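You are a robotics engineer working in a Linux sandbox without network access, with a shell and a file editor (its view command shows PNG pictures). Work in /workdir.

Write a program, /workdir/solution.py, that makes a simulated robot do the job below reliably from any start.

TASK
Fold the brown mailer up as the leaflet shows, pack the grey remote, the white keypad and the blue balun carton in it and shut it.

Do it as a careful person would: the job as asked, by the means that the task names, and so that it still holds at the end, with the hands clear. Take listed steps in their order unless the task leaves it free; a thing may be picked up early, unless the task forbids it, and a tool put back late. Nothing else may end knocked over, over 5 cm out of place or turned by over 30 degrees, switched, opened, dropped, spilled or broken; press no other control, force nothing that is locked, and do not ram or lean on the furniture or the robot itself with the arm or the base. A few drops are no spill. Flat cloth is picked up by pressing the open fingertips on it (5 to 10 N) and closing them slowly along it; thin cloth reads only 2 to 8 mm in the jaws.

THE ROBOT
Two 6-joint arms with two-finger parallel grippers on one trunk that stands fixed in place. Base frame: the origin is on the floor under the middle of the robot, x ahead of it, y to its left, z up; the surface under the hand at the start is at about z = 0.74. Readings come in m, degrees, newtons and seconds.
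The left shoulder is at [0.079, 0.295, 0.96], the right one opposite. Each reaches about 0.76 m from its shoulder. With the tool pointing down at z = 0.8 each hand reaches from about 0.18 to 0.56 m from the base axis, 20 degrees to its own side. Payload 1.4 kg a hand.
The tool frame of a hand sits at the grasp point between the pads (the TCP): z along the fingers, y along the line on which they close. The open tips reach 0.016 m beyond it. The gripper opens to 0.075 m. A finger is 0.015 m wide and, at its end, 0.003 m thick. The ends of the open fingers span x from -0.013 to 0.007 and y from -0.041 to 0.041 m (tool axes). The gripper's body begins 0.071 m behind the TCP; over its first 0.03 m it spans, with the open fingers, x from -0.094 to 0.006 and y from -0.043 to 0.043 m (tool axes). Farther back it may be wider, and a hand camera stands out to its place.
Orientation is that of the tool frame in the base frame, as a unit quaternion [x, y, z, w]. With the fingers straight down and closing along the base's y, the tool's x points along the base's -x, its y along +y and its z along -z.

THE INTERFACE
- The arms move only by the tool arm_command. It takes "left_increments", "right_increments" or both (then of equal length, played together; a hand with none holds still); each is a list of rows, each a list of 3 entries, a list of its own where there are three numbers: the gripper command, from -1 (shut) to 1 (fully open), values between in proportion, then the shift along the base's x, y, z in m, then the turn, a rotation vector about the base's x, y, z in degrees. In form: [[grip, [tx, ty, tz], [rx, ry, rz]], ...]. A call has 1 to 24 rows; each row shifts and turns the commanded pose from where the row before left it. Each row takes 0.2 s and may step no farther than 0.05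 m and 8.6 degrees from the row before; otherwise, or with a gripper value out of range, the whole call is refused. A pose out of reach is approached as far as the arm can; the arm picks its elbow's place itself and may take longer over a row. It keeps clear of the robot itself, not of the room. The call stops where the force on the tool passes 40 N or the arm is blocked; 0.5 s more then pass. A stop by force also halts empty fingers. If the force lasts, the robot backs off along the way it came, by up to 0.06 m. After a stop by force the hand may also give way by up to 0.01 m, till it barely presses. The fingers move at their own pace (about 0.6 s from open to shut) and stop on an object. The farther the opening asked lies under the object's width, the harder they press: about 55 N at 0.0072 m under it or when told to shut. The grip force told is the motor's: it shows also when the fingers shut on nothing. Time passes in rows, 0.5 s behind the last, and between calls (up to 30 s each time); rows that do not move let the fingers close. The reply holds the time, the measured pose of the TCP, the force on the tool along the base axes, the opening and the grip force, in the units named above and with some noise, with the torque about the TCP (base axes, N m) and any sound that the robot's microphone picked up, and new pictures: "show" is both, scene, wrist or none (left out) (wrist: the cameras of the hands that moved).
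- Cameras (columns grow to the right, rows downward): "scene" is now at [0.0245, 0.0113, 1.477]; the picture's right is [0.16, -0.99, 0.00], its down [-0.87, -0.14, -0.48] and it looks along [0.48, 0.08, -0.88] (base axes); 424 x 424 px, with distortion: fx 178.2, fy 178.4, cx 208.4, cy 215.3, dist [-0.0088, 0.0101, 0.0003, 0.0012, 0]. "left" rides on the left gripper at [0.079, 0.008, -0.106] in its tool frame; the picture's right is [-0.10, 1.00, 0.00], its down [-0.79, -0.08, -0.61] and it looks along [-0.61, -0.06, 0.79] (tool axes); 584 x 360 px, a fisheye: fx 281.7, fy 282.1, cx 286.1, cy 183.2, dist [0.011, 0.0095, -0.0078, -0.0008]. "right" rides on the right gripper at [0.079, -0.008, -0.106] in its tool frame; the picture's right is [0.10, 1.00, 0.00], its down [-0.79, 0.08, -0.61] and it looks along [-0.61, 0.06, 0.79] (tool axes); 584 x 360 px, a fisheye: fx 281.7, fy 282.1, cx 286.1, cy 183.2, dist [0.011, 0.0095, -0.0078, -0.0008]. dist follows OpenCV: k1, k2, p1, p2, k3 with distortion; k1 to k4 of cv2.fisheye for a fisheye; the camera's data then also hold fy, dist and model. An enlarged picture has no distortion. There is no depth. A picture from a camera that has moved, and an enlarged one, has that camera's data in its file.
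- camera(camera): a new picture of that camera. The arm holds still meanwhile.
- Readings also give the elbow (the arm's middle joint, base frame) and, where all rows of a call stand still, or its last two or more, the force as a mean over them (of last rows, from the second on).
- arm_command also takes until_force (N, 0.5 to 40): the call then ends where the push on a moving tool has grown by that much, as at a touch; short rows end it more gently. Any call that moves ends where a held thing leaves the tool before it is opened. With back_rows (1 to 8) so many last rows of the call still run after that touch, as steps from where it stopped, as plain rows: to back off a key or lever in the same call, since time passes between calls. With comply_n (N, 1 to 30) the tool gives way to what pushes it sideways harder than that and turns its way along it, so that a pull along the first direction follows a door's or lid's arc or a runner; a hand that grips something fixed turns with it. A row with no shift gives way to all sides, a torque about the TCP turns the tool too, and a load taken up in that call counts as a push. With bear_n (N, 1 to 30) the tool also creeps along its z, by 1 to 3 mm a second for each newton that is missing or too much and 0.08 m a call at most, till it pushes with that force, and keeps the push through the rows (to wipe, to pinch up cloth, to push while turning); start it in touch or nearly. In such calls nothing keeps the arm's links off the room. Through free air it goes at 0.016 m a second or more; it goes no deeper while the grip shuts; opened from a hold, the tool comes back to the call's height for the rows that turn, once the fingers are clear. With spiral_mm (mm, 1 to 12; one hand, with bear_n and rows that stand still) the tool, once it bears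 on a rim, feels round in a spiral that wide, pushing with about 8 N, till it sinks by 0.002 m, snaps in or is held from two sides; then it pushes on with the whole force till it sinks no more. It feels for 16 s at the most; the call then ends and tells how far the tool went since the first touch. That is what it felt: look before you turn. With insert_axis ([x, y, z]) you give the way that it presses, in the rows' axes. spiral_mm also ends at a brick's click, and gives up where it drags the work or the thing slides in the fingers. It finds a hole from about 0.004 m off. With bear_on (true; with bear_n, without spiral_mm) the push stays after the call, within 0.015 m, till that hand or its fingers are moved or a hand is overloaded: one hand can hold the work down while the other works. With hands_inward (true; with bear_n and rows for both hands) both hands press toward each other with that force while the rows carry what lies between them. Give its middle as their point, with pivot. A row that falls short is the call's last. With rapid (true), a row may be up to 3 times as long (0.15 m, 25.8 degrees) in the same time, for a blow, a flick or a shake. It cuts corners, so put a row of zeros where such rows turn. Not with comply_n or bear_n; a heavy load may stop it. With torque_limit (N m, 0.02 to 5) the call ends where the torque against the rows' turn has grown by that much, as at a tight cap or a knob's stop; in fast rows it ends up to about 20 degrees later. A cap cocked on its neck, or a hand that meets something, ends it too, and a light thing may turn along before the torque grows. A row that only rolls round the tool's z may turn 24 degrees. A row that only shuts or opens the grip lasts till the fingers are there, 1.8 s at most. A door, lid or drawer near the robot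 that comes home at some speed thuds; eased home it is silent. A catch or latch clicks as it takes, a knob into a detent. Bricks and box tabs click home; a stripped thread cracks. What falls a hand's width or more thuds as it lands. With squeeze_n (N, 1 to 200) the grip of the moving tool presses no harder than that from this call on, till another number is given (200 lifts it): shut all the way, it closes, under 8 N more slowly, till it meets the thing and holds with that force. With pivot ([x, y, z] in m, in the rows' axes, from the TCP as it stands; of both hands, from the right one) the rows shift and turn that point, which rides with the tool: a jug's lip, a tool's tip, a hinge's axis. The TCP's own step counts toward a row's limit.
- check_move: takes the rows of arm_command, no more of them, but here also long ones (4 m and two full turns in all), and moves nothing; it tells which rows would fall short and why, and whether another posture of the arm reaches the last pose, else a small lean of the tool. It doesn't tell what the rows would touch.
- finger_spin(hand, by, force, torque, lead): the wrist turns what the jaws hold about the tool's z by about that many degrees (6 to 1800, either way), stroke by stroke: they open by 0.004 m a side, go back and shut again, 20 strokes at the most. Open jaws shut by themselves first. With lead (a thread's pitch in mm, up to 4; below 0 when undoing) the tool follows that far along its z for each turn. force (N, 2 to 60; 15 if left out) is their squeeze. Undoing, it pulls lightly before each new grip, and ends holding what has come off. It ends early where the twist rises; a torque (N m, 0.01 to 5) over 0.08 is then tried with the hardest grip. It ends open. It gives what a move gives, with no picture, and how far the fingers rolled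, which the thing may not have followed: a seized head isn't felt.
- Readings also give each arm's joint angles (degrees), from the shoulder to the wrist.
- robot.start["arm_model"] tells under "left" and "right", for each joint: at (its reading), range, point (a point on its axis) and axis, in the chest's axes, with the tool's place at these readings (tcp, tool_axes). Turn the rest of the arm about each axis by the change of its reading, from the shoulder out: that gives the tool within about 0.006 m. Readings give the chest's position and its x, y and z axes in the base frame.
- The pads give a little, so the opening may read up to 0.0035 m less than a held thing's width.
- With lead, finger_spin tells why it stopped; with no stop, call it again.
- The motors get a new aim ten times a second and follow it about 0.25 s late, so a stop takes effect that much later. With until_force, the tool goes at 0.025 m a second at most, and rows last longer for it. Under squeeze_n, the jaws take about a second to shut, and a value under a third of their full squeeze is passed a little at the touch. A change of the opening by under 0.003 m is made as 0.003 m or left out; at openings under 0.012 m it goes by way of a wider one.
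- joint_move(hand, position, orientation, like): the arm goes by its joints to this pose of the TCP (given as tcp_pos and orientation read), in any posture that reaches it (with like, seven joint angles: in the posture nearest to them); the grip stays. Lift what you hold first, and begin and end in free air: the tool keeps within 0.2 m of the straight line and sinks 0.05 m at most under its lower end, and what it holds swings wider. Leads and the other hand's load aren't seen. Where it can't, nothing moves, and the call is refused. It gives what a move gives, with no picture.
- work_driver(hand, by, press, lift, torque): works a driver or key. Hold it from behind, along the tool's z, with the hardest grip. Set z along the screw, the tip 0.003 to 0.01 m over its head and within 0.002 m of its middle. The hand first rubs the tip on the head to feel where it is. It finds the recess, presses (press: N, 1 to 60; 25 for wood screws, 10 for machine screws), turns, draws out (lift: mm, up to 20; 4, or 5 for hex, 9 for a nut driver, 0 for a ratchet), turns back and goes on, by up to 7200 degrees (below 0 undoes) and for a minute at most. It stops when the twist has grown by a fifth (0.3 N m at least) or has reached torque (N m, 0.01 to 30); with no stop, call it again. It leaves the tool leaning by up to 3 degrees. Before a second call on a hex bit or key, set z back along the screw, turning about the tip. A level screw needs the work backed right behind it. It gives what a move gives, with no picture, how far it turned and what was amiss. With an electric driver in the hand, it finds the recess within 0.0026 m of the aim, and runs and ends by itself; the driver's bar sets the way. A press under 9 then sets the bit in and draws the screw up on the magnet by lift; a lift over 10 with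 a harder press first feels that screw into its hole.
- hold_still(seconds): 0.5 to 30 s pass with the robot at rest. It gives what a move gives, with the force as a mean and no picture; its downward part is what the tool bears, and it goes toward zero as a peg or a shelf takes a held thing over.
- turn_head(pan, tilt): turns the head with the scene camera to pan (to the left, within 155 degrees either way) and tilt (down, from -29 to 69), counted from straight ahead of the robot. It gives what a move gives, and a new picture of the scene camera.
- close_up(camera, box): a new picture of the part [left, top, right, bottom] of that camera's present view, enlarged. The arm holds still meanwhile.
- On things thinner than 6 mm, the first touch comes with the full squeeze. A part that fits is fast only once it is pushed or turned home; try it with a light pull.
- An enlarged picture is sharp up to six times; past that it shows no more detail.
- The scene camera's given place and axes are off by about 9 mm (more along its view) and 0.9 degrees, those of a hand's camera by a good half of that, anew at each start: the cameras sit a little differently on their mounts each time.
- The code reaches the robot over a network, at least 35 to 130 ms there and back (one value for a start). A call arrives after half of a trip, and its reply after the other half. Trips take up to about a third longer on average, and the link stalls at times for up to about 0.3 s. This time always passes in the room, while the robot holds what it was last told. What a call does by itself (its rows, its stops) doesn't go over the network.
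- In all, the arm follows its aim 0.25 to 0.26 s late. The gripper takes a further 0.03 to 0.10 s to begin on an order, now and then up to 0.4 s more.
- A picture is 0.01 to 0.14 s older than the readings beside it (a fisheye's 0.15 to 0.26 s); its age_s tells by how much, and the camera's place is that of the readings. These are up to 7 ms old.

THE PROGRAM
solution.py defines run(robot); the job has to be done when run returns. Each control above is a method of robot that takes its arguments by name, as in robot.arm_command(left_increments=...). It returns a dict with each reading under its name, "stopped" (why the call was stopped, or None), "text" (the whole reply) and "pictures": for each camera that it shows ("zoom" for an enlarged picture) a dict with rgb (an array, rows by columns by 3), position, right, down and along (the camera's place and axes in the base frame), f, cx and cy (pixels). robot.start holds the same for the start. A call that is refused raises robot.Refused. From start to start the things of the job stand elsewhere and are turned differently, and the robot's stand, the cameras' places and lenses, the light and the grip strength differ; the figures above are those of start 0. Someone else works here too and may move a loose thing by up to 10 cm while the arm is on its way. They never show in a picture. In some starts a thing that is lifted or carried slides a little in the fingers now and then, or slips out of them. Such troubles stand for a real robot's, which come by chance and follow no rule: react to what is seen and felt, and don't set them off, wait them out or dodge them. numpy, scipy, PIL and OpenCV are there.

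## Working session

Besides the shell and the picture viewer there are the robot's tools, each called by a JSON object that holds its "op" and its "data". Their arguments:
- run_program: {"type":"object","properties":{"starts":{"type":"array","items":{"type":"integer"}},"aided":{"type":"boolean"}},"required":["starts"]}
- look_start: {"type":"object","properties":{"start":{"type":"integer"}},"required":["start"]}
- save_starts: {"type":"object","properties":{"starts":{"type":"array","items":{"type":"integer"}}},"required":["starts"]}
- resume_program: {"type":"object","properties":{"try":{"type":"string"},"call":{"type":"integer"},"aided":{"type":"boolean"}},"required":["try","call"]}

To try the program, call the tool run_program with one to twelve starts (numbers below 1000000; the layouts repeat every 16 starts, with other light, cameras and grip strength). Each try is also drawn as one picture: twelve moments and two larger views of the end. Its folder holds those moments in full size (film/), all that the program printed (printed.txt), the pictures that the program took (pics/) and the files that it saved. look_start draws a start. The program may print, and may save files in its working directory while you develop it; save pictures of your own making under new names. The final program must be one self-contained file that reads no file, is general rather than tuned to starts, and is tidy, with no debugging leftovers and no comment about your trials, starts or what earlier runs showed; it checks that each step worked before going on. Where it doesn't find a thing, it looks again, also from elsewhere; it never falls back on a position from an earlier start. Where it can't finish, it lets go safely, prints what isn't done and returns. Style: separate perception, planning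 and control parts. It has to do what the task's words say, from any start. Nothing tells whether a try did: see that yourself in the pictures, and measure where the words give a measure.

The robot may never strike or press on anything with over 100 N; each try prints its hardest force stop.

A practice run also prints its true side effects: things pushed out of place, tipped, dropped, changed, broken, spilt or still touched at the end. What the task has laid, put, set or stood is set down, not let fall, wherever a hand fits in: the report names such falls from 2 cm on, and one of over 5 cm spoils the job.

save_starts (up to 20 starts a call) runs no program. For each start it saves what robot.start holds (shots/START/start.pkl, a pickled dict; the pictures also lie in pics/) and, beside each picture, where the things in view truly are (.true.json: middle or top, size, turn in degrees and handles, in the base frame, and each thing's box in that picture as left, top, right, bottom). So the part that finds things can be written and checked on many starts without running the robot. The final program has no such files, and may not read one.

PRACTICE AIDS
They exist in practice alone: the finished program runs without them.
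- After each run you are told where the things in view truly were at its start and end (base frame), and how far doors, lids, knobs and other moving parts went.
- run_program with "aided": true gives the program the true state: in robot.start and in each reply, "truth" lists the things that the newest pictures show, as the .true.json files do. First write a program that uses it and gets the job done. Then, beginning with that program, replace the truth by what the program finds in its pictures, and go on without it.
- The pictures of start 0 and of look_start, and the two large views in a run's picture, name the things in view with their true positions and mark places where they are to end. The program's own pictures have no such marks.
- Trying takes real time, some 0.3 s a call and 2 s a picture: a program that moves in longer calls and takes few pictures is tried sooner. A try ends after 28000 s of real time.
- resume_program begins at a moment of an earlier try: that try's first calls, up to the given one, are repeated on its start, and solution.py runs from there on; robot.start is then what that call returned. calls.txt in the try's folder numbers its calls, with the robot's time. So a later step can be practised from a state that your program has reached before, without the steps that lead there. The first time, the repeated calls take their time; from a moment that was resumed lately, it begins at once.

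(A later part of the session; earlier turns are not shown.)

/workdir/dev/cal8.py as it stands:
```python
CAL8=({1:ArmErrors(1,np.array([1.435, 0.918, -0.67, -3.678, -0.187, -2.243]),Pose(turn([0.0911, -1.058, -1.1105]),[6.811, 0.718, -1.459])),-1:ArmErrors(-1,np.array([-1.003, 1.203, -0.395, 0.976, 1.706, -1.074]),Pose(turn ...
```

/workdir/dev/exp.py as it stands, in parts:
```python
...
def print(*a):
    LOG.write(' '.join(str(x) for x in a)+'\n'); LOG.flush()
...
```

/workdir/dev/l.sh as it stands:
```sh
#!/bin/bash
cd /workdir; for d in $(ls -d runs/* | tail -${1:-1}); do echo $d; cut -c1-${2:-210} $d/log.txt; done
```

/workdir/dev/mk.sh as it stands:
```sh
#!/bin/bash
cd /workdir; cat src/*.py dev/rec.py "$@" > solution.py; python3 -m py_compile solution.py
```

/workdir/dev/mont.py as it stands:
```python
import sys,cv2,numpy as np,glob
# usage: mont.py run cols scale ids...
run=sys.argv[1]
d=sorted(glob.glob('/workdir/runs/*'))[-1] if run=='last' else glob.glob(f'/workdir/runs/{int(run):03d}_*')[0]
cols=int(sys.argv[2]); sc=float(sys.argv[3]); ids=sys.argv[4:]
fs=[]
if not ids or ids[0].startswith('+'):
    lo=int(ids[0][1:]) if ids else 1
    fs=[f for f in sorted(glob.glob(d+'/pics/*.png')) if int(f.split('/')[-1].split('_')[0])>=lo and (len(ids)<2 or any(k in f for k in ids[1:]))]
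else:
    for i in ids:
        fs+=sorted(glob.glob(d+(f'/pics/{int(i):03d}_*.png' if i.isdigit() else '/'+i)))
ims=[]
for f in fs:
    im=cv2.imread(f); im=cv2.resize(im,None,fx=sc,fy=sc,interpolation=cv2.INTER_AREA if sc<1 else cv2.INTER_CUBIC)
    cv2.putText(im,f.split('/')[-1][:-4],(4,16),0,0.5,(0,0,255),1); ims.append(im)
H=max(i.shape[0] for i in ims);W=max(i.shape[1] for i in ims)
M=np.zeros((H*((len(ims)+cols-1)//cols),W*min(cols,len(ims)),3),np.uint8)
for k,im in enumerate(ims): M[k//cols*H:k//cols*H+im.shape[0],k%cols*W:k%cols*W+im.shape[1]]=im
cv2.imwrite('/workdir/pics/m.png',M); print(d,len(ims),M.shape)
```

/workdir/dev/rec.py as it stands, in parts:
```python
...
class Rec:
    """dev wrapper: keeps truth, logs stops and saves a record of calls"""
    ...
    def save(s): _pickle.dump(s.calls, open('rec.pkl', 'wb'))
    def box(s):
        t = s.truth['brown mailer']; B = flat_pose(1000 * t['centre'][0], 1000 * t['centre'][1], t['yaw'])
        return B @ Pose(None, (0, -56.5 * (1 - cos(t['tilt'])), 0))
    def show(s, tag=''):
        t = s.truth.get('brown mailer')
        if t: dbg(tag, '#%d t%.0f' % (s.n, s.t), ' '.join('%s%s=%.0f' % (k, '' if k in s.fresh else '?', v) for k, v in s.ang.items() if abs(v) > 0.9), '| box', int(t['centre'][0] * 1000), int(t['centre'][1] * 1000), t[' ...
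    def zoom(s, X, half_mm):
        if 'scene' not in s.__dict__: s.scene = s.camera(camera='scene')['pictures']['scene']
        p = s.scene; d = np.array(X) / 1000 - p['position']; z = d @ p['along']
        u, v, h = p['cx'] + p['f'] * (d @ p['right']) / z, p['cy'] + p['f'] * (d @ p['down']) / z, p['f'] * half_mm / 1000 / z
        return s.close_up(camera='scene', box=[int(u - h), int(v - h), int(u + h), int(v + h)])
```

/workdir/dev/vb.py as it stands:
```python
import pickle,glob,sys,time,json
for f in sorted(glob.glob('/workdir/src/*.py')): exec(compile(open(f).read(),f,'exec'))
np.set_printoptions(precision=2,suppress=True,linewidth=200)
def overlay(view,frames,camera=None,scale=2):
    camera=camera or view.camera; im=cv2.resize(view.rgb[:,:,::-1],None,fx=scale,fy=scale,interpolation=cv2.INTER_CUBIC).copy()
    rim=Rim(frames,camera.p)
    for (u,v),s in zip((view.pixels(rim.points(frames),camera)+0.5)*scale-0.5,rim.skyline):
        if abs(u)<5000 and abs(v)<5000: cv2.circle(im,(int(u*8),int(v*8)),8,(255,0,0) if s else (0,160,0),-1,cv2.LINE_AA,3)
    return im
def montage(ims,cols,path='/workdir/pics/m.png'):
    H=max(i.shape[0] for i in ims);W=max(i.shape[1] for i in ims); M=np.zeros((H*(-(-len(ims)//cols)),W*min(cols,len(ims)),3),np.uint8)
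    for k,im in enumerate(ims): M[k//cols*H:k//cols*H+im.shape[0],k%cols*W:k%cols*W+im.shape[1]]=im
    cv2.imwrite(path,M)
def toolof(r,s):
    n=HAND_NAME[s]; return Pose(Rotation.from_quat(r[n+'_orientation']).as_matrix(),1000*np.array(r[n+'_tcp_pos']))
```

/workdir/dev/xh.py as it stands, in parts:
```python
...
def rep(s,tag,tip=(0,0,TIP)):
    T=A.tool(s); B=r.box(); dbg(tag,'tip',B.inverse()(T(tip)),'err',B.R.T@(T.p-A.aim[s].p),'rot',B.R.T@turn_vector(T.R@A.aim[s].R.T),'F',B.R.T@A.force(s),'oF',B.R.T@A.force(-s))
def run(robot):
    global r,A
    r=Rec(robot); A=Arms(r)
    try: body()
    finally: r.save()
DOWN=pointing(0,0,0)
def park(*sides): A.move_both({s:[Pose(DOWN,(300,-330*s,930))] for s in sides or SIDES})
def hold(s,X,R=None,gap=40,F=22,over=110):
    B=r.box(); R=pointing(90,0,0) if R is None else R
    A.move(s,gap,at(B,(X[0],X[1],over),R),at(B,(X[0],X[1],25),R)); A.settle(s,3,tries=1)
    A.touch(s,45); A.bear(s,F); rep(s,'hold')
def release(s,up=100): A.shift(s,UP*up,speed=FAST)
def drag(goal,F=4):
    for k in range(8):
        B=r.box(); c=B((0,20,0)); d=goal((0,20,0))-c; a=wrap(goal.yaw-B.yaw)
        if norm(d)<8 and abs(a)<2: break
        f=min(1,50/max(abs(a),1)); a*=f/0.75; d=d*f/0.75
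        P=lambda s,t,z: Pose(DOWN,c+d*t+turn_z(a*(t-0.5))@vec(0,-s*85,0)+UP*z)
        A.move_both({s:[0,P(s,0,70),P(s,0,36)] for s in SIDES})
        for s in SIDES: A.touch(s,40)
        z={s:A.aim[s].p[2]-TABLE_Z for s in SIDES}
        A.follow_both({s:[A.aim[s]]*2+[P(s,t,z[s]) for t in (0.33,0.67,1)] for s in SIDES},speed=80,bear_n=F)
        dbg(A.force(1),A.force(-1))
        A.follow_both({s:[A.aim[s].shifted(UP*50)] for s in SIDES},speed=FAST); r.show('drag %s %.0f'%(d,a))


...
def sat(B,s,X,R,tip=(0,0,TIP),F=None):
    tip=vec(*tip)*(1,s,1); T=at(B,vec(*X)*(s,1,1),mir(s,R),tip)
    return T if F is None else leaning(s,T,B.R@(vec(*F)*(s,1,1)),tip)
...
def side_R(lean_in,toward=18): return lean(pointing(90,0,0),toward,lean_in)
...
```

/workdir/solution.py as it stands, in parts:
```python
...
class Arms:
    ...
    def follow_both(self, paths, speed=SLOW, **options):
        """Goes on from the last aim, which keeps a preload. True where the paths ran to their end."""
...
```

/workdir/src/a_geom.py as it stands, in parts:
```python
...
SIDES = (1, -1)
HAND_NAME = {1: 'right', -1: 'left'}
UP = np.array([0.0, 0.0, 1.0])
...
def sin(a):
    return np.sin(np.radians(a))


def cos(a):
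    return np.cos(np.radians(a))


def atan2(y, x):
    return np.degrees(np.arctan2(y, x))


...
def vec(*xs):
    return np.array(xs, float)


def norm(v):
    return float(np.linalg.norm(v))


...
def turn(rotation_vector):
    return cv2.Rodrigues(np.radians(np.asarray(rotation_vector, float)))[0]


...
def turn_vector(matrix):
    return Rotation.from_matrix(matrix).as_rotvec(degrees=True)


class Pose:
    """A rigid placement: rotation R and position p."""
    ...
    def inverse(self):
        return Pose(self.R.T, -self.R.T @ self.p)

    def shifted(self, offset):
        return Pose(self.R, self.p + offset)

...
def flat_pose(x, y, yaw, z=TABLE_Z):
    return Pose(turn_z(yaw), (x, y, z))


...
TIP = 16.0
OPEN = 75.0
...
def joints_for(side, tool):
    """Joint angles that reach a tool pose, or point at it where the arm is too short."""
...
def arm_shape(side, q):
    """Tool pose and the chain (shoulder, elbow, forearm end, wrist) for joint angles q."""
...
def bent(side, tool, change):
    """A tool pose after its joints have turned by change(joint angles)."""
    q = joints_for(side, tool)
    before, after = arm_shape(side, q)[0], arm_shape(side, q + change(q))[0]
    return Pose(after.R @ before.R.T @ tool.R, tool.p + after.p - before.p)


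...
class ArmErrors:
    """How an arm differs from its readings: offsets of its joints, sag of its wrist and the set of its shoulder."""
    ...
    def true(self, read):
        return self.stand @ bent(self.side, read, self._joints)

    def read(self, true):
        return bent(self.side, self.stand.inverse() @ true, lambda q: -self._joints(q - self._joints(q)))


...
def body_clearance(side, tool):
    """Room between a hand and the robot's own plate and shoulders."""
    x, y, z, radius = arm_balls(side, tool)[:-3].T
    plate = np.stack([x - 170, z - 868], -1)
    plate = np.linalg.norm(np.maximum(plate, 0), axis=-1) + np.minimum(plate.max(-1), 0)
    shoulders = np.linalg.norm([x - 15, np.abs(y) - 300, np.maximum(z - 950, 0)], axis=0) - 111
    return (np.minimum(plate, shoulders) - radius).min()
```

View /workdir/start0/pics/000_scene.png

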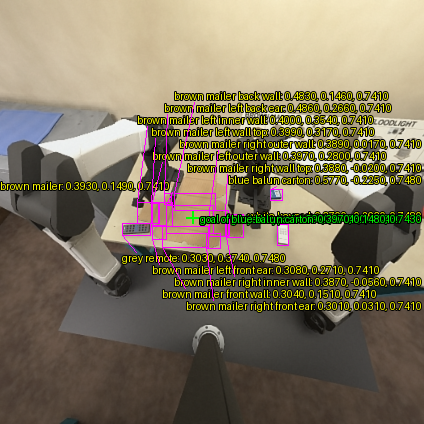

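```bash
cd /workdir; ls runs/053_start8 runs/053_start8/film runs/053_start8/pics | head -60; ls pics | head -50; cat runs/053_start8/log.txt | cut -c1-220
```

```text
runs/053_start8:
calls.txt
film
film.png
log.txt
pics
printed.txt
rec.pkl
solution.py

runs/053_start8/film:
00_196s.png
01_200s.png
02_210s.png
03_210s.png
04_228s.png
05_249s.png
06_260s.png
07_275s.png
08_290s.png
09_290s.png
10_308s.png
11_313s.png

runs/053_start8/pics:
140_zoom.json
140_zoom.png
144_scene.json
144_scene.png
151_scene.json
151_scene.png
152_zoom.json
152_zoom.png
170_zoom.json
170_zoom.png
174_scene.json
174_scene.png
198_zoom.json
198_zoom.png
m.png
m2.png
ortho.png
start #1 t197 front=82 back=82 lid=6 | box 460 3 -65.0 
pinched 1.9 #8 t207 front=82 back=81 lid=6 tuck?=-1 wingL?=6 | box 462 3 -65.0 
lifted #9 t209 outerR=1 front=70 back=79 lid=6 tuck?=-1 wingL?=6 | box 404 -2 -88.0 tilt 10
down #10 t210 front=85 back=78 lid=6 tuck?=-1 wingL?=6 | box 404 -9 -91.0 tilt 1
60 #15 t215 bearR=52 front=88 back=71 lid?=6 tuck?=-1 wingL?=6 | box 399 -5 -90.0 tilt 1
120 #16 t217 bearR=23 front=88 back=68 lid=6 tuck?=-1 wingL?=6 | box 401 -5 -91.0 tilt 1
148 #17 t218 bearR=23 front=88 back=68 lid=6 tuck?=-1 wingL?=6 | box 401 -5 -91.0 tilt 1
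end tip [67.6 35.9 15.9] err [-3.3 -2.9 -6.4] rot [ 1.6 -0.5  2.8] F [ 2.7 -2.5 -2.5] oF [-2.3 -1.7  2.7]
 #18 t228 bearR=23 front=88 back=68 lid=6 tuck?=-1 wingL?=6 | box 401 -5 -91.0 tilt 1
out #19 t232 bearR=17 front=88 back=68 lid?=6 tuck?=-1 wingL?=6 | box 401 -6 -91.0 tilt 1
60 #22 t236 fearR=57 bearR=17 front=87 back=68 lid?=6 tuck?=-1 wingL?=6 | box 404 -5 -90.0 tilt 1
120 #23 t238 fearR=118 bearR=17 front=87 back=68 lid=6 tuck?=-1 wingL?=6 | box 403 -6 -90.0 tilt 1
148 #24 t239 fearR=143 bearR=17 front=87 back=68 lid=6 tuck?=-1 wingL?=6 | box 401 -6 -91.0 
end tip [ 69.8 -29.7  28.4] err [ 4.   7.5 -3.1] rot [ 1.2 -2.7 -2.7] F [ 2.3 -3.2  1.8] oF [-0.8 -0.3  1. ]
 #25 t249 fearR=146 bearR=17 front=88 back=69 lid=6 tuck?=-1 wingL?=6 | box 400 -7 -91.0 
out #26 t252 fearR=87 bearR=17 front=88 back=69 lid=6 tuck?=-1 wingL?=6 | box 399 -8 -91.0 
swap #32 t260 fearR=87 bearR=17 front?=82 back?=69 lid?=6 tuck?=-1 wingL=6 | box 399 -8 -91.0 
pinched 1.9 #36 t267 fearR=87 bearR=17 front=82 back=69 lid=5 tuck?=-1 wingL?=6 | box 402 -8 -91.0 
down #37 t268 fearR=87 bearR=17 front=82 back=69 lid=5 tuck?=-1 wingL?=6 | box 410 -8 -91.0 tilt 3
60 #40 t273 fearR=87 bearR=17 front=88 back=79 lid?=5 tuck?=-1 wingL=6 bearL=53 outerL=1 | box 396 -12 -90.0 tilt 1
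120 #41 t275 fearR=87 bearR?=17 front=88 back=79 lid=5 tuck?=-1 wingL=6 bearL=118 outerL=1 | box 399 -15 -91.0 tilt 1
148 #42 t276 fearR=87 bearR?=17 front=87 back=71 lid=5 tuck?=-1 wingL=6 bearL=145 outerL=1 | box 402 -16 -91.0 tilt 1
end tip [-72.7  42.8  17.7] err [ 1.4 -2.6 -4.5] rot [ 1.4  1.3 -2.9] F [-3.9 -5.3 -0.1] oF [3.2 0.4 1.7]
 #43 t286 fearR=87 bearR?=17 front=87 back=71 lid=5 tuck?=-1 wingL=6 bearL=142 outerL=1 | box 404 -17 -91.0 tilt 1
out #44 t290 fearR=87 bearR=17 front=87 back=71 lid?=5 tuck?=-1 wingL=6 bearL=83 outerL=1 | box 403 -16 -91.0 tilt 1
60 #47 t294 fearR=87 bearR=17 front=86 back=71 lid?=5 tuck?=-1 wingL=6 fearL=60 bearL=83 outerL=1 | box 406 -16 -92.0 tilt 1
120 #48 t296 fearR=87 bearR?=17 front=87 back=71 lid=5 tuck?=-1 wingL=6 fearL=117 bearL=83 outerL=1 | box 404 -16 -92.0 tilt 1
148 #49 t297 fearR=87 bearR?=17 front=87 back=72 lid=5 tuck?=-1 wingL=6 fearL=142 bearL=83 outerL=1 | box 402 -15 -91.0 tilt 1
end tip [-69.8 -31.   30.2] err [-5.1  5.3 -1.3] rot [0.8 2.6 2.8] F [-1.2 -4.2  2.4] oF [0.5 0.  0.5]
 #50 t308 fearR=87 bearR?=17 front=87 back=72 lid=5 tuck?=-1 wingL=6 fearL=144 bearL=83 outerL=1 | box 402 -15 -91.0 tilt 1
out #51 t310 fearR=87 bearR=17 front=87 back=72 lid?=5 tuck?=-1 wingL=6 fearL=86 bearL=83 outerL=1 | box 401 -14 -91.0 tilt 1
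ears #53 t313 fearR=87 bearR=17 front=87 back=72 lid=5 tuck?=-1 wingL?=6 fearL=86 bearL=83 outerL=1 | box 401 -14 -91.0 tilt 1
```

View /workdir/runs/053_start8/film.png

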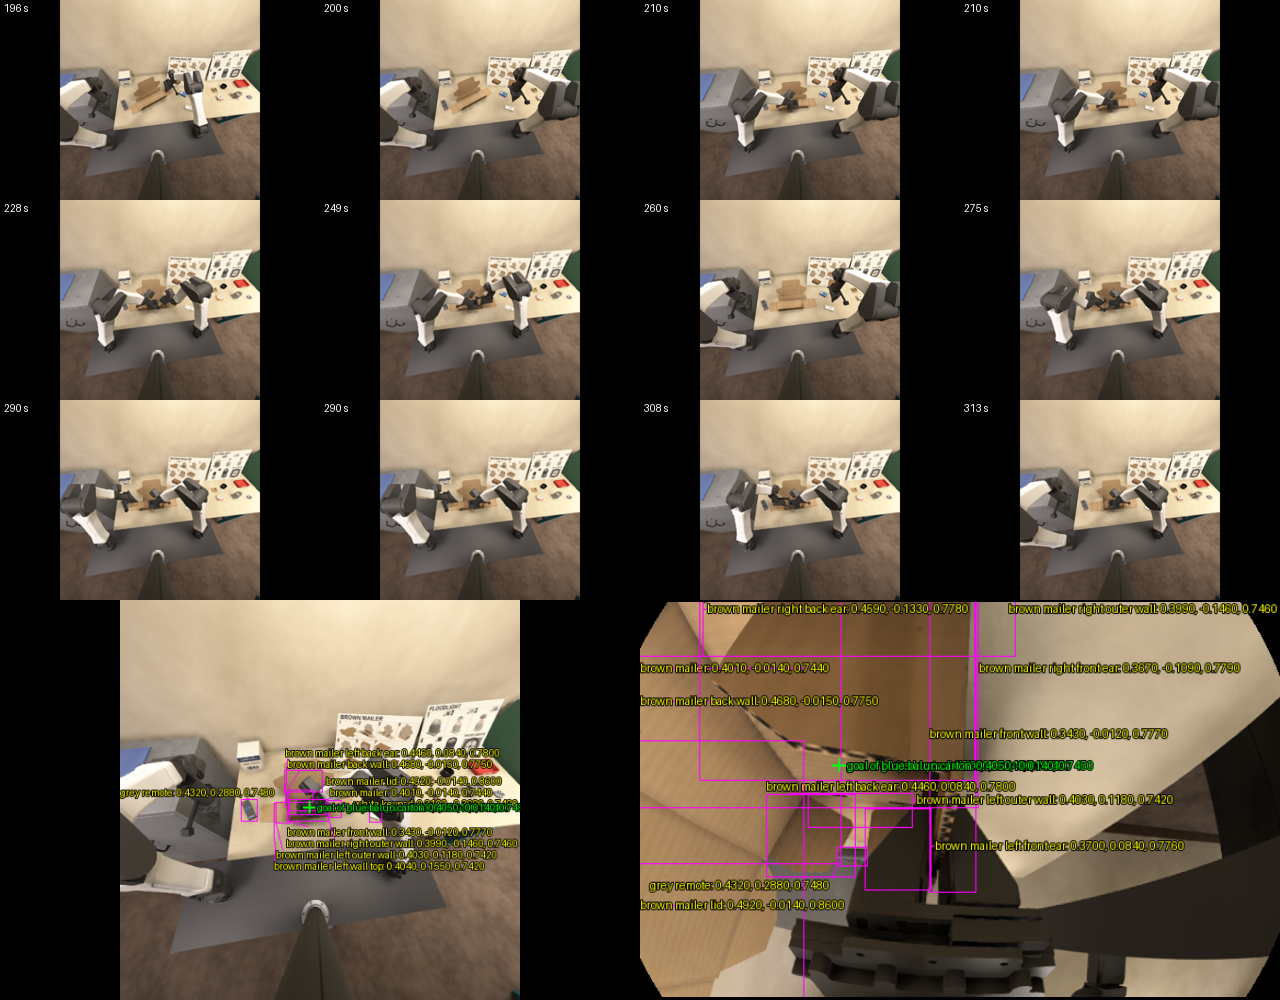

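View /workdir/runs/053_start8/pics/198_zoom.png

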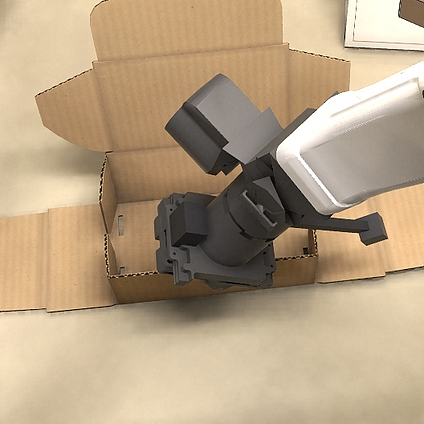

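```bash
cd /workdir; cat > src/d_control.py <<'EOF'


# ---------------------------------------------------------------------------
# Control
# ---------------------------------------------------------------------------

ROW_TIME, ROWS_PER_CALL, ROW_TURN = 0.2, 24, 7.2
FAST, SLOW, CREEP = 200.0, 60.0, 25.0
FRICTION_LAG = vec(0.05, 0.22, 0.15, 0.57, 0.45, 0.47)
ARM_SAG = 2.0 * UP


class Setback(Exception):
    """A step did not go as planned."""


class Arms:
    """Drives both arms to true poses: it allows for their calibration, their sag and their joints' friction."""

    def __init__(self, robot):
        self.robot = robot
        self.reading = robot.start
        self.errors = {s: ArmErrors(s) for s in SIDES}
        self.lead = {s: np.zeros(6) for s in SIDES}
        self.opening = {s: self.gap(s) if self.gap(s) > 4 else 0.0 for s in SIDES}
        self.aim, self.sent = {}, {}
        for side in SIDES:
            self._take_stock(side)

    def read_tool(self, side):
        name = HAND_NAME[side]
        return Pose(Rotation.from_quat(self.reading[name + '_orientation']).as_matrix(),
                    1000 * np.array(self.reading[name + '_tcp_pos']))

    def tool(self, side):
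        return self.errors[side].true(self.read_tool(side))

    def gap(self, side):
        return 1000 * self.reading[HAND_NAME[side] + '_finger_gap']

    def force(self, side):
        return np.array(self.reading[HAND_NAME[side] + '_ft_force'])

    def wait(self, seconds):
        self.reading = self.robot.hold_still(seconds=seconds)

    def _command(self, side, read):
        return bent(side, read, lambda q: self.lead[side]).shifted(ARM_SAG)

    def _take_stock(self, side):
        """Works out from a resting, free hand what it was last told."""
        self.aim[side], self.sent[side] = self.tool(side), self._command(side, self.read_tool(side))

    def _between(self, side, a, b, speed):
        """Poses from a to b, one a row. Wide turns follow the joints, so that they stay within range."""
        swing = turn_vector(b.R @ a.R.T)
        qa, qb = joints_for(side, a), joints_for(side, b)
        by_joints = norm(swing) > 30
        n = max(1, int(np.ceil(max(norm(b.p - a.p) / (speed * ROW_TIME), norm(swing) / ROW_TURN) - 1e-6)))
        while True:
            steps = np.arange(1, n + 1) / n
            turns = [arm_shape(side, qa + t * (qb - qa))[0].R if by_joints else turn(t * swing) @ a.R for t in steps]
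            turns[-1] = b.R
            if all(norm(turn_vector(v @ u.T)) <= ROW_TURN + 0.1 for u, v in zip([a.R] + turns, turns)):
                return [Pose(R, a.p + t * (b.p - a.p)) for R, t in zip(turns, steps)]
            n += 1

    def _row(self, side, pose):
        before, after = self.errors[side].read(self.aim[side]), self.errors[side].read(pose)
        travel = joints_for(side, after) - joints_for(side, before)
        self.lead[side] = np.clip(self.lead[side] + 3 * travel, -FRICTION_LAG, FRICTION_LAG)
        last, command = self.sent[side], self._command(side, after)
        shift, swing = command.p - last.p, turn_vector(command.R @ last.R.T)
        shift, swing = shift / max(1, norm(shift) / 49.5), swing / max(1, norm(swing) / 8.5)
        self.aim[side], self.sent[side] = pose, Pose(turn(swing) @ last.R, last.p + shift)
        return [2 * self.opening[side] / OPEN - 1, (shift / 1000).tolist(), swing.tolist()]

    def _rows(self, side, path, speed):
        """Rows for a path of poses; a plain number in it sets the opening from there on."""
        rows = []
        for item in path:
            if isinstance(item, Pose):
                rows += [self._row(side, pose) for pose in self._between(side, self.aim[side], item, speed)]
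            else:
                self.opening[side] = float(item)
        if not isinstance(path[-1], Pose):
            rows.append([2 * self.opening[side] / OPEN - 1, [0, 0, 0], [0, 0, 0]])
        return rows

    def move_both(self, paths, speed=FAST, **options):
        """Plays a path for each hand. True where they ran to their end."""
        rows = {s: self._rows(s, path, speed) for s, path in paths.items()}
        length = max(len(r) for r in rows.values())
        for r in rows.values():
            r += [[r[-1][0], [0, 0, 0], [0, 0, 0]]] * (length - len(r))
        for first in range(0, length, ROWS_PER_CALL):
            part = {HAND_NAME[s] + '_increments': r[first:first + ROWS_PER_CALL] for s, r in rows.items()}
            self.reading = self.robot.arm_command(show='none', **part, **options)
            if self.reading['stopped'] or any('out of reach' in key for key in self.reading):
                for side in rows:
                    self.aim[side], self.sent[side] = self.tool(side), self.read_tool(side).shifted(-ARM_SAG)
                return False
        return True

    def move(self, side, *path, speed=FAST, **options):
        return self.move_both({side: path}, speed, **options)

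    def follow(self, side, *path, speed=SLOW, **options):
        return self.move_both({side: path}, speed, **options)

    def shift(self, side, offset, **options):
        return self.follow(side, self.aim[side].shifted(offset), **options)

    def settle(self, side, tolerance=1.5, tries=2):
        """Corrects a free hand until it rests where it aims."""
        goal = self.aim[side]
        for _ in range(tries):
            self.wait(0.5)
            if norm(goal.p - self.tool(side).p) < tolerance:
                return
            self._take_stock(side)
            self.follow(side, goal)

    def touch(self, side, depth, force=9):
        """Lowers the hand until it meets something."""
        return not self.shift(side, -UP * depth, speed=CREEP, until_force=force)
EOF
python3 - <<'EOF'
import re
s=open('/workdir/dev/xh.py').read()
s=s.replace('A.follow_both(','A.move_both(')
s+='''
def run(robot):
    global r,A
    r=Rec(robot); A=Arms(r); A.errors=CAL8[0]
    for s in SIDES: A._take_stock(s)
    try: body()
    finally: r.save()
def tipped(B,s,a,x=-98): return B@Pose(None,(s*x,0,0))@Pose(turn((0,-s*a,0)))@Pose(None,(-s*x,0,0))
def side_pose(B,s,X,t,gap=0,F=None,y=-12): return sat(B,s,(X[0],y,X[1]),side_R(t,20),(0,-gap/2,TIP),F)
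def raise_side(s):
    h=-s; B=r.box(); H=A.aim[h]
    A.move_both({h:[tipped(B,s,7)@B.inverse()@H],s:[0,side_pose(B,s,(265,70),50)]}); r.show('tipped')
    A.move(s,side_pose(B,s,(262,14),50)); A.settle(s); rep(s,'ready')
    A.follow(s,side_pose(B,s,(255,6),50),side_pose(B,s,(190,6),50)); r.show('under'); r.zoom(B((s*130,0,40)),150)
    A.move_both({h:[H],s:[side_pose(B,s,(175,6),50)]},speed=SLOW); r.show('down')
    A.follow(s,side_pose(B,s,(152,5),50)); r.show('in'); rep(s,'')
    P=lambda th,F=3: side_pose(B,s,(98.3+52*cos(th)+4*sin(th),1.5+52*sin(th)-3*cos(th)),50,F=F*vec(-sin(th),0,cos(th)))
    for th in (30,60,92): A.follow(s,P(th-15),P(th)); r.show(th); rep(s,'')
    A.wait(8); r.show(); r.zoom(B((s*90,0,40)),150)
    A.follow(s,P(70,0),P(50,0),side_pose(B,s,(200,60),45),speed=100); A.wait(1); r.show('back'); r.zoom(B((s*90,0,40)),150)
'''
open('/workdir/dev/xh.py','w').write(s)
EOF
cat > dev/x5.py <<'EOF'
def body():
    r.show('start'); raise_side(-1)
EOF
dev/mk.sh dev/cal8.py dev/xh.py dev/x5.py; grep -n "def side_R" -A1 dev/xh.py; python3 - <<'EOF'
exec(open('/workdir/dev/vb.py').read())
exec(open('/workdir/dev/xh.py').read())
B=flat_pose(400,-10,-90)
for s in SIDES:
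    for X,t,g in (((262,14),50,0),((152,5),50,0),((100,52),50,0),((62,98),45,70),((89,24),0,11)):
        T=side_pose(B,s,X,t,g); print(s,X,joints_for(s,T),body_clearance(s,T),B.inverse()(T((0,37,16))),B.inverse()(T((0,-37,16))))
EOF
```

```text
209:def side_R(lean_in,toward=18): return lean(pointing(90,0,0),toward,lean_in)
210-def raise_side(s):
1 (262, 14) [-20.51  39.76 122.82  10.98  37.43  -7.93] 64.43046560326457 [238.22 -12.    42.34] [285.78 -12.   -14.34]
1 (152, 5) [ -0.9   38.59 135.01 -22.3   43.52  21.04] 64.43046560326457 [128.22 -12.    33.34] [175.78 -12.   -23.34]
1 (100, 52) [  8.74  28.36 136.66 -21.55  48.73  32.3 ] 64.43046560326457 [ 76.22 -12.    80.34] [123.78 -12.    23.66]
1 (62, 98) [ 21.5   15.44 128.75  -4.4   60.47  40.88] 84.80056922706129 [ 11.09 -12.   148.91] [ 63.41 -12.    96.59]
1 (89, 24) [ 33.93  31.34 113.1   18.75 101.01  32.3 ] 64.43046560326457 [ 46.5 -12.   24. ] [120.5 -12.   24. ]
-1 (262, 14) [-17.17  38.54 126.02   4.72  37.93  -2.52] 64.43046560326457 [-285.78  -12.    -14.34] [-238.22  -12.     42.34]
-1 (152, 5) [  2.83  38.82 135.78 -26.58  45.41  25.63] 64.43046560326457 [-175.78  -12.    -23.34] [-128.22  -12.     33.34]
-1 (100, 52) [ 12.34  28.94 136.38 -24.26  50.94  36.04] 64.43046560326457 [-123.78  -12.     23.66] [-76.22 -12.    80.34]
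-1 (62, 98) [ 24.66  16.8  127.19  -5.5   62.54  43.59] 84.80056922706129 [-63.41 -12.    96.59] [-11.09 -12.   148.91]
-1 (89, 24) [ 36.42  33.35 109.57  20.75 101.72  34.74] 64.43046560326457 [-120.5  -12.    24. ] [-46.5 -12.   24. ]
```

{"op": "resume_program", "data": {"try": "053_start8", "call": 162, "aided": true}}

```text
start 8: the program ran to its end; ended at 342 s after 20 calls; force stops 0; side effects: spares box front is still touched; picture: runs/057_start8/film.png
truly, at the start (base frame, m): brown mailer middle [0.404, -0.056, 0.741], turned -81.0 degrees; grey remote middle [0.433, 0.285, 0.748], turned -63.0 degrees; brown mailer inside top [0.408, -0.055, 0.743], turned -81.0 degrees; white keypad middle [0.31, -0.368, 0.748], turned 151.0 degrees; blue balun carton middle [0.486, -0.356, 0.748], turned 136.0 degrees; brown mailer left front ear middle [0.298, 0.049, 0.741], turned to -0.0 degrees (shut 90.0, open 0.0); brown mailer right front ear middle [0.334, -0.188, 0.741], turned to -0.0 degrees (shut 90.0, open 0.0); brown mailer left outer wall middle [0.384, 0.075, 0.741], turned to -0.0 degrees (shut 90.0, open 0.0); brown mailer left wall top middle [0.378, 0.111, 0.741], turned to 0.0 degrees (shut 90.0, open 0.0); brown mailer front wall middle [0.315, -0.069, 0.741], turned to 0.0 degrees (shut 90.0, open 0.0); brown mailer right wall top middle [0.429, -0.223, 0.741], turned to 0.0 degrees (shut 90.0, open 0.0); brown mailer right inner wall middle [0.435, -0.259, 0.741], turned to 0.0 degrees (shut 90.0, open 0.0); brown mailer left inner wall middle [0.372, 0.147, 0.741], turned to 0.0 degrees (shut 90.0, open 0.0); brown mailer right outer wall middle [0.424, -0.186, 0.741], turned to -0.0 degrees (shut 90.0,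 open 0.0); brown mailer left back ear middle [0.473, 0.076, 0.741], turned to 0.0 degrees (shut 90.0, open 0.0); brown mailer right back ear middle [0.509, -0.161, 0.741], turned to 0.0 degrees (shut 90.0, open 0.0)
truly, at the end (base frame, m): brown mailer middle [0.4, -0.019, 0.743], turned -92.0 degrees; grey remote middle [0.444, 0.196, 0.748], turned -61.0 degrees; brown mailer inside top [0.404, -0.019, 0.744], turned -92.0 degrees; white keypad middle [0.31, -0.368, 0.748], turned 151.0 degrees; blue balun carton middle [0.486, -0.356, 0.748], turned 136.0 degrees; brown mailer front wall middle [0.342, -0.016, 0.776], turned to 88.4 degrees (shut 90.0, open 0.0); brown mailer left inner wall middle [0.406, 0.155, 0.817], turned to 0.6 degrees (shut 90.0, open 0.0); brown mailer left wall top middle [0.405, 0.13, 0.791], turned to 1.1 degrees (shut 90.0, open 0.0); brown mailer right front ear middle [0.364, -0.113, 0.777], turned to 86.9 degrees (shut 90.0, open 0.0); brown mailer left front ear middle [0.371, 0.08, 0.774], turned to 85.7 degrees (shut 90.0, open 0.0); brown mailer left outer wall middle [0.404, 0.104, 0.765], turned to 44.9 degrees (shut 90.0, open 0.0); brown mailer back wall middle [0.467, -0.021, 0.775], turned to 71.6 degrees (shut 90.0, open 0.0); brown mailer left back ear middle [0.446, 0.078, 0.78], turned to 82.8 degrees (shut 90.0, open 0.0); brown mailer right outer wall middle [0.395, -0.15, 0.745], turned to 0.6 degrees (shut 90.0, open 0.0); brown mailer left lid wing middle [0.491, 0.091, 0.859], turned to 6.2 degrees (shut 90.0, open 0.0); brown mailer right back ear middle [0.455, -0.139, 0.777], turned to 17.4 degrees (shut 90.0, open 0.0)
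truly, parts that move: brown mailer left front ear turns from 90 (shut) to 0 (open) degrees: -0 at the start, -0.6 to 143.7 on the way, 85.7 at the end; brown mailer right front ear turns from 90 (shut) to 0 (open) degrees: -0 at the start, -0.6 to 146.3 on the way, 86.9 at the end; brown mailer left outer wall turns from 90 (shut) to 0 (open) degrees: -0 at the start, -0 to 82.7 on the way, 44.9 at the end; brown mailer left wall top turns from 90 (shut) to 0 (open) degrees: 0 at the start, -0.2 to 26.9 on the way, 1.1 at the end; brown mailer front wall turns from 90 (shut) to 0 (open) degrees: 0 at the start, 0 to 88.9 on the way, 88.4 at the end; brown mailer right wall top turns from 90 (shut) to 0 (open) degrees: 0 at the start, -0.5 to 0.2 on the way, 0.1 at the end; brown mailer right inner wall turns from 90 (shut) to 0 (open) degrees: 0 at the start, 0 to 0.5 on the way, 0.4 at the end; brown mailer left inner wall turns from 90 (shut) to 0 (open) degrees: 0 at the start, 0 to 18.1 on the way, 0.6 at the end
```

```bash
cd /workdir; dev/l.sh; python3 dev/mont.py last 3 1 +160 zoom
```

```text
runs/057_start8
start #1 t314 front=87 fearR=87 fearL=86 back=72 bearL=83 outerL=1 bearR=17 lid=5 | box 401 -14 -91.0 tilt 1
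tipped #2 t317 front=86 fearR=87 fearL=86 back=72 outerR=5 bearL=83 bearR=17 lid=5 | box 399 -17 -91.0 tilt 5
ready tip [-263.6   -7.8   16.3] err [1.4 2.  2.1] rot [ 0.4 -0.5 -0.1] F [ 1.6 -2.6  4.9] oF [-1.6  3.  -2.1]
under #8 t323 front=86 fearR=87 fearL=86 back=72 outerR=4 bearL=83 outerL=9 bearR=17 lid=5 topL=8 innerL=7 | box 399 -20 -91.0 tilt 5
down #11 t324 front=87 fearR=87 fearL=86 back=72 bearL=83 outerL=24 bearR=17 lid?=5 topL=10 innerL=9 wingL=6 | box 402 -13 -91.0 tilt 1
in #12 t326 front=89 fearR=87 fearL=86 back=72 bearL=83 outerL=16 bearR=17 lid?=5 topL=27 innerL=18 wingL=6 | box 399 -20 -93.0 tilt 1
 tip [-161.6   -8.2   10.9] err [-4.1  7.1  5.6] rot [ 2.5 -0.2 -0.5] F [-16.1  -3.8  16.8] oF [ 6.1 -2.   5.8]
30 #13 t327 front=89 fearR=87 fearL=86 back=72 bearL=83 outerL=26 bearR=17 lid?=5 topL=25 innerL=13 wingL=6 | box 399 -21 -93.0 tilt 1
 tip [-158.3   -8.    24.7] err [-9.8  7.7 -4.8] rot [2.2 3.6 0.3] F [-6.2  4.1 -3. ] oF [ 6.1 -1.7  4.8]
60 #14 t328 front=89 fearR=87 fearL=86 back=72 bearL=83 outerL=52 bearR=17 lid?=5 topL=7 innerL=3 wingL=6 | box 399 -21 -93.0 tilt 1
 tip [-138.4   -8.3   48.3] err [-7.8  7.5 -1. ] rot [2.  2.5 0.5] F [-8.1  3.8  1.3] oF [ 5.1 -1.1  3.9]
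92 #15 t330 front=89 fearR=87 fearL=89 back=72 bearL=86 outerL=82 bearR=17 lid?=5 wingL=6 | box 399 -21 -93.0 tilt 1
 tip [-109.9  -10.7   55.4] err [-5.7  4.8 -0.5] rot [ 1.5  2.1 -0.5] F [-1.4  1.4 -1. ] oF [ 3.9 -1.7  2.6]
 #16 t338 front=89 fearR=87 fearL=89 back=72 bearL=87 outerL=83 bearR=17 lid?=5 wingL=6 | box 400 -20 -93.0 tilt 1
back #19 t342 front=88 fearR=87 fearL=86 back=72 bearL=83 outerL=45 bearR=17 lid?=5 topL=1 wingL=6 | box 400 -19 -92.0 tilt 1
/workdir/runs/057_start8 4 (848, 1272, 3)
```

View /workdir/pics/m.png

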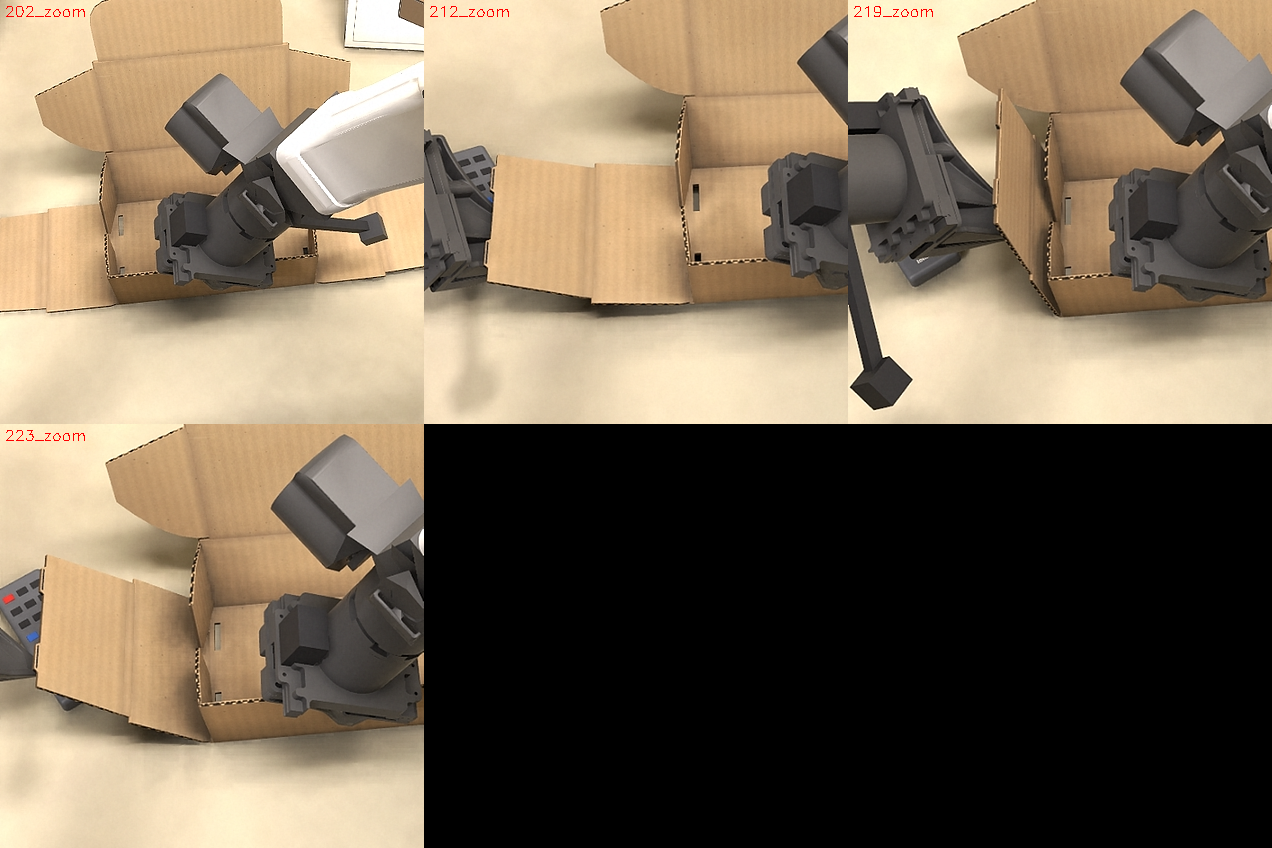

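```bash
cd /workdir; cat >> dev/xh.py <<'EOF'
def roll_pose(B,s,U,L,F=None):
    d=vec(*L)-vec(*U); gap=norm(d); t=atan2(-d[1],d[0])
    return gap,side_pose(B,s,L,t,gap,None if F is None else vec(F[0],0,F[1]))
def roll_side(s):
    B=r.box(); P=lambda *a: roll_pose(B,s,*a)
    A.move(s,*P((200,80),(249,31))); A.settle(s)
    for U,L in (((150,100),(199,51)),((105,110),(154,61)),((75,104),(124,55)),((53,84),(99,38)),((50,66),(99,42)),((56,46),(99,34)),((70,32),(99,27))):
        A.follow(s,*P(U,L,(-2,0) if L[0]<100 else None),speed=50); r.show(U); rep(s,'',(0,-s*A.opening[s]/2,TIP))
        if U[0] in (75,50,70): r.zoom(B((s*90,0,40)),130)
    g,T=P((88,24),(100,24)); A.follow(s,T,speed=20); A.follow(s,0,squeeze_n=30); r.show('squeezed %.1f'%A.gap(s)); A.wait(2); r.show(); r.zoom(B((s*90,0,40)),130)
    A.follow(s,35,squeeze_n=200); A.shift(s,-A.aim[s].R[:,2]*90); r.show('out'); park(s); r.show(); r.zoom(B((s*90,0,40)),130)
EOF
cat > dev/x5.py <<'EOF'
def body():
    r.show('start'); roll_side(-1)
EOF
dev/mk.sh dev/cal8.py dev/xh.py dev/x5.py; tail -3 runs/057_start8/calls.txt | cut -c1-200
```

```text
180 340.2 s arm_command
181 341.8 s hold_still
182 341.9 s close_up
```

{"op": "resume_program", "data": {"try": "057_start8", "call": 181, "aided": true}}

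```text
start 8: the program ran to its end; ended at 367 s after 22 calls; force stops 0; side effects: spares box front is still touched; picture: runs/058_start8/film.png
truly, at the start (base frame, m): brown mailer middle [0.404, -0.056, 0.741], turned -81.0 degrees; grey remote middle [0.433, 0.285, 0.748], turned -63.0 degrees; brown mailer inside top [0.408, -0.055, 0.743], turned -81.0 degrees; white keypad middle [0.31, -0.368, 0.748], turned 151.0 degrees; blue balun carton middle [0.486, -0.356, 0.748], turned 136.0 degrees; brown mailer left front ear middle [0.298, 0.049, 0.741], turned to -0.0 degrees (shut 90.0, open 0.0); brown mailer right front ear middle [0.334, -0.188, 0.741], turned to -0.0 degrees (shut 90.0, open 0.0); brown mailer left outer wall middle [0.384, 0.075, 0.741], turned to -0.0 degrees (shut 90.0, open 0.0); brown mailer left wall top middle [0.378, 0.111, 0.741], turned to 0.0 degrees (shut 90.0, open 0.0); brown mailer front wall middle [0.315, -0.069, 0.741], turned to 0.0 degrees (shut 90.0, open 0.0); brown mailer right wall top middle [0.429, -0.223, 0.741], turned to 0.0 degrees (shut 90.0, open 0.0); brown mailer right inner wall middle [0.435, -0.259, 0.741], turned to 0.0 degrees (shut 90.0, open 0.0); brown mailer left inner wall middle [0.372, 0.147, 0.741], turned to 0.0 degrees (shut 90.0, open 0.0); brown mailer right outer wall middle [0.424, -0.186, 0.741], turned to -0.0 degrees (shut 90.0, open 0.0); brown mailer left back ear middle [0.473, 0.076, 0.741], turned to 0.0 degrees (shut 90.0, open 0.0); brown mailer right back ear middle [0.509, -0.161, 0.741], turned to 0.0 degrees (shut 90.0, open 0.0)
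truly, at the end (base frame, m): brown mailer middle [0.396, -0.012, 0.743], turned -91.0 degrees; grey remote middle [0.444, 0.196, 0.748], turned -61.0 degrees; brown mailer inside top [0.4, -0.012, 0.745], turned -91.0 degrees; white keypad middle [0.31, -0.368, 0.748], turned 151.0 degrees; blue balun carton middle [0.486, -0.356, 0.748], turned 136.0 degrees; brown mailer front wall middle [0.339, -0.011, 0.777], turned to 88.6 degrees (shut 90.0, open 0.0); brown mailer right front ear middle [0.363, -0.108, 0.775], turned to 86.9 degrees (shut 90.0, open 0.0); brown mailer left front ear middle [0.366, 0.085, 0.777], turned to 85.7 degrees (shut 90.0, open 0.0); brown mailer back wall middle [0.463, -0.013, 0.775], turned to 72.9 degrees (shut 90.0, open 0.0); brown mailer left outer wall middle [0.399, 0.108, 0.771], turned to 50.9 degrees (shut 90.0, open 0.0); brown mailer right outer wall middle [0.394, -0.144, 0.742], turned to 0.8 degrees (shut 90.0, open 0.0); brown mailer left inner wall middle [0.399, 0.101, 0.822], turned to 65.7 degrees (shut 90.0, open 0.0); brown mailer left back ear middle [0.44, 0.085, 0.782], turned to 82.8 degrees (shut 90.0, open 0.0); brown mailer right back ear middle [0.453, -0.132, 0.774], turned to 17.4 degrees (shut 90.0, open 0.0); brown mailer left wall top middle [0.399, 0.129, 0.801], turned to 30.0 degrees (shut 90.0, open 0.0); brown mailer lid middle [0.484, -0.015, 0.86], turned to 5.2 degrees (shut 90.0, open 0.0)
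truly, parts that move: brown mailer left front ear turns from 90 (shut) to 0 (open) degrees: -0 at the start, -0 to 90.1 on the way, 85.7 at the end; brown mailer right front ear turns from 90 (shut) to 0 (open) degrees: -0 at the start, -0 to 87 on the way, 86.9 at the end; brown mailer left outer wall turns from 90 (shut) to 0 (open) degrees: -0 at the start, -0 to 90.4 on the way, 50.9 at the end; brown mailer left wall top turns from 90 (shut) to 0 (open) degrees: 0 at the start, -0.2 to 62.1 on the way, 30 at the end; brown mailer front wall turns from 90 (shut) to 0 (open) degrees: 0 at the start, 0 to 88.9 on the way, 88.6 at the end; brown mailer right wall top turns from 90 (shut) to 0 (open) degrees: 0 at the start, 0 to 0 on the way, 0 at the end; brown mailer right inner wall turns from 90 (shut) to 0 (open) degrees: 0 at the start, 0 to 0 on the way, 0 at the end; brown mailer left inner wall turns from 90 (shut) to 0 (open) degrees: 0 at the start, 0 to 112.2 on the way, 65.7 at the end
```

```bash
cd /workdir; dev/l.sh; python3 dev/mont.py last 3 1 +224 zoom
```

```text
runs/058_start8
start #1 t343 front=88 topL=1 fearR=87 fearL=86 outerL=45 back=72 bearL=83 wingL=6 bearR=17 | box 400 -18 -92.0 tilt 1
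(150, 100) #4 t347 front=88 innerL=1 topL=2 fearR=87 fearL=87 outerL=64 back=72 bearL=83 wingL=6 bearR=17 | box 400 -18 -92.0 tilt 1
 tip [-199.1  -13.3   51.2] err [ 0.  -1.3  0.2] rot [-0.2  0.3 -0.3] F [-2.1  4.4 -2.8] oF [ 1.5 -0.2  1.8]
(105, 110) #5 t348 front=88 innerL=2 topL=4 fearR=87 fearL=89 outerL=87 back=72 bearL=88 wingL=6 bearR=17 | box 400 -18 -92.0 tilt 1
 tip [-154.2  -13.6   60.8] err [ 0.1 -1.4 -0.3] rot [-0.5  0.6 -0.5] F [-2.   0.4 -3.2] oF [ 1.6 -0.8  2.1]
(75, 104) #6 t350 front=88 innerL=13 topL=25 fearR=87 fearL=90 outerL=90 back=72 bearL=92 wingL=6 bearR?=17 lid=5 | box 400 -18 -92.0 tilt 1
 tip [-126.8  -14.    54.4] err [-2.4 -1.9 -0.7] rot [-0.4  0.8 -0.5] F [-4.5 -5.3  2.7] oF [ 1.4 -0.5  2.2]
(53, 84) #9 t351 front=88 innerL=15 topL=58 fearR=87 fearL=90 outerL=90 back=72 bearL=98 wingL=6 bearR?=17 lid=5 | box 400 -18 -92.0 tilt 1
 tip [-98.8 -12.9  40.8] err [-2.6  0.5  0.8] rot [-0.2  0.7 -0.3] F [-6.7 -4.1  6.1] oF [3.  0.  1.8]
(50, 66) #10 t353 front=88 innerL=36 topL=62 fearR=87 fearL=90 outerL=90 back=72 bearL=99 wingL=6 bearR?=17 lid=5 | box 400 -20 -93.0 tilt 1
 tip [-97.8 -12.6  45. ] err [-1.4  1.6  1.3] rot [ 0.2  0.2 -0.5] F [-2.2 -1.2  0.2] oF [2.5 0.2 1.6]
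(56, 46) #12 t354 front=88 innerL=74 topL=51 fearR=87 fearL=90 outerL=90 back=72 bearL=95 wingL=6 bearR?=17 lid=5 | box 400 -21 -93.0 tilt 1
 tip [-98.6 -11.5  38.8] err [-1.7  2.5  3.5] rot [ 0.3  0.4 -0.6] F [-4.9 -4.3  6.5] oF [2.8 0.5 0.9]
  STOP 13 stopped in row 2 (left hand): the held thing left the tool; the commanded pose is now the 
(70, 32) #13 t355 front=88 innerL=108 topL=36 fearR=87 fearL=89 outerL=89 back=72 bearL=89 wingL=6 bearR?=17 lid=5 | box 400 -21 -93.0 
 tip [-98.4 -10.8  37.3] err [0. 0. 0.] rot [0. 0. 0.] F [-2.2 -1.4  4.7] oF [ 2.4 -0.2  0.9]
squeezed 28.8 #16 t358 front=88 innerL=112 topL=36 fearR=87 fearL=90 outerL=90 back=72 bearL=89 wingL=6 bearR?=17 lid=5 | box 400 -21 -93.0 
 #17 t360 front=88 innerL=112 topL=36 fearR=87 fearL=90 outerL=90 back=73 bearL=89 wingL=6 bearR?=17 lid=5 | box 401 -21 -93.0 
  NOTE 19 left hand out of reach, approached as far as the arm can : row 1 (row 1: the arm can't take that pose from this posture; short by 0.0 m and 4.0 degrees)
  STOP 20 stopped in row 3 (left hand): the held thing left the tool; the commanded pose is now the 
out #20 t364 front=89 innerL=100 topL=36 fearR=87 fearL=89 outerL=89 back=73 bearL=89 wingL=6 bearR?=17 lid=5 | box 396 -13 -91.0 tilt 1
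 #21 t366 front=89 innerL=66 topL=30 fearR=87 fearL=86 outerL=51 back=73 bearL=83 wingL?=6 bearR=17 lid=5 | box 396 -12 -91.0 tilt 1
/workdir/runs/058_start8 5 (848, 1272, 3)
```

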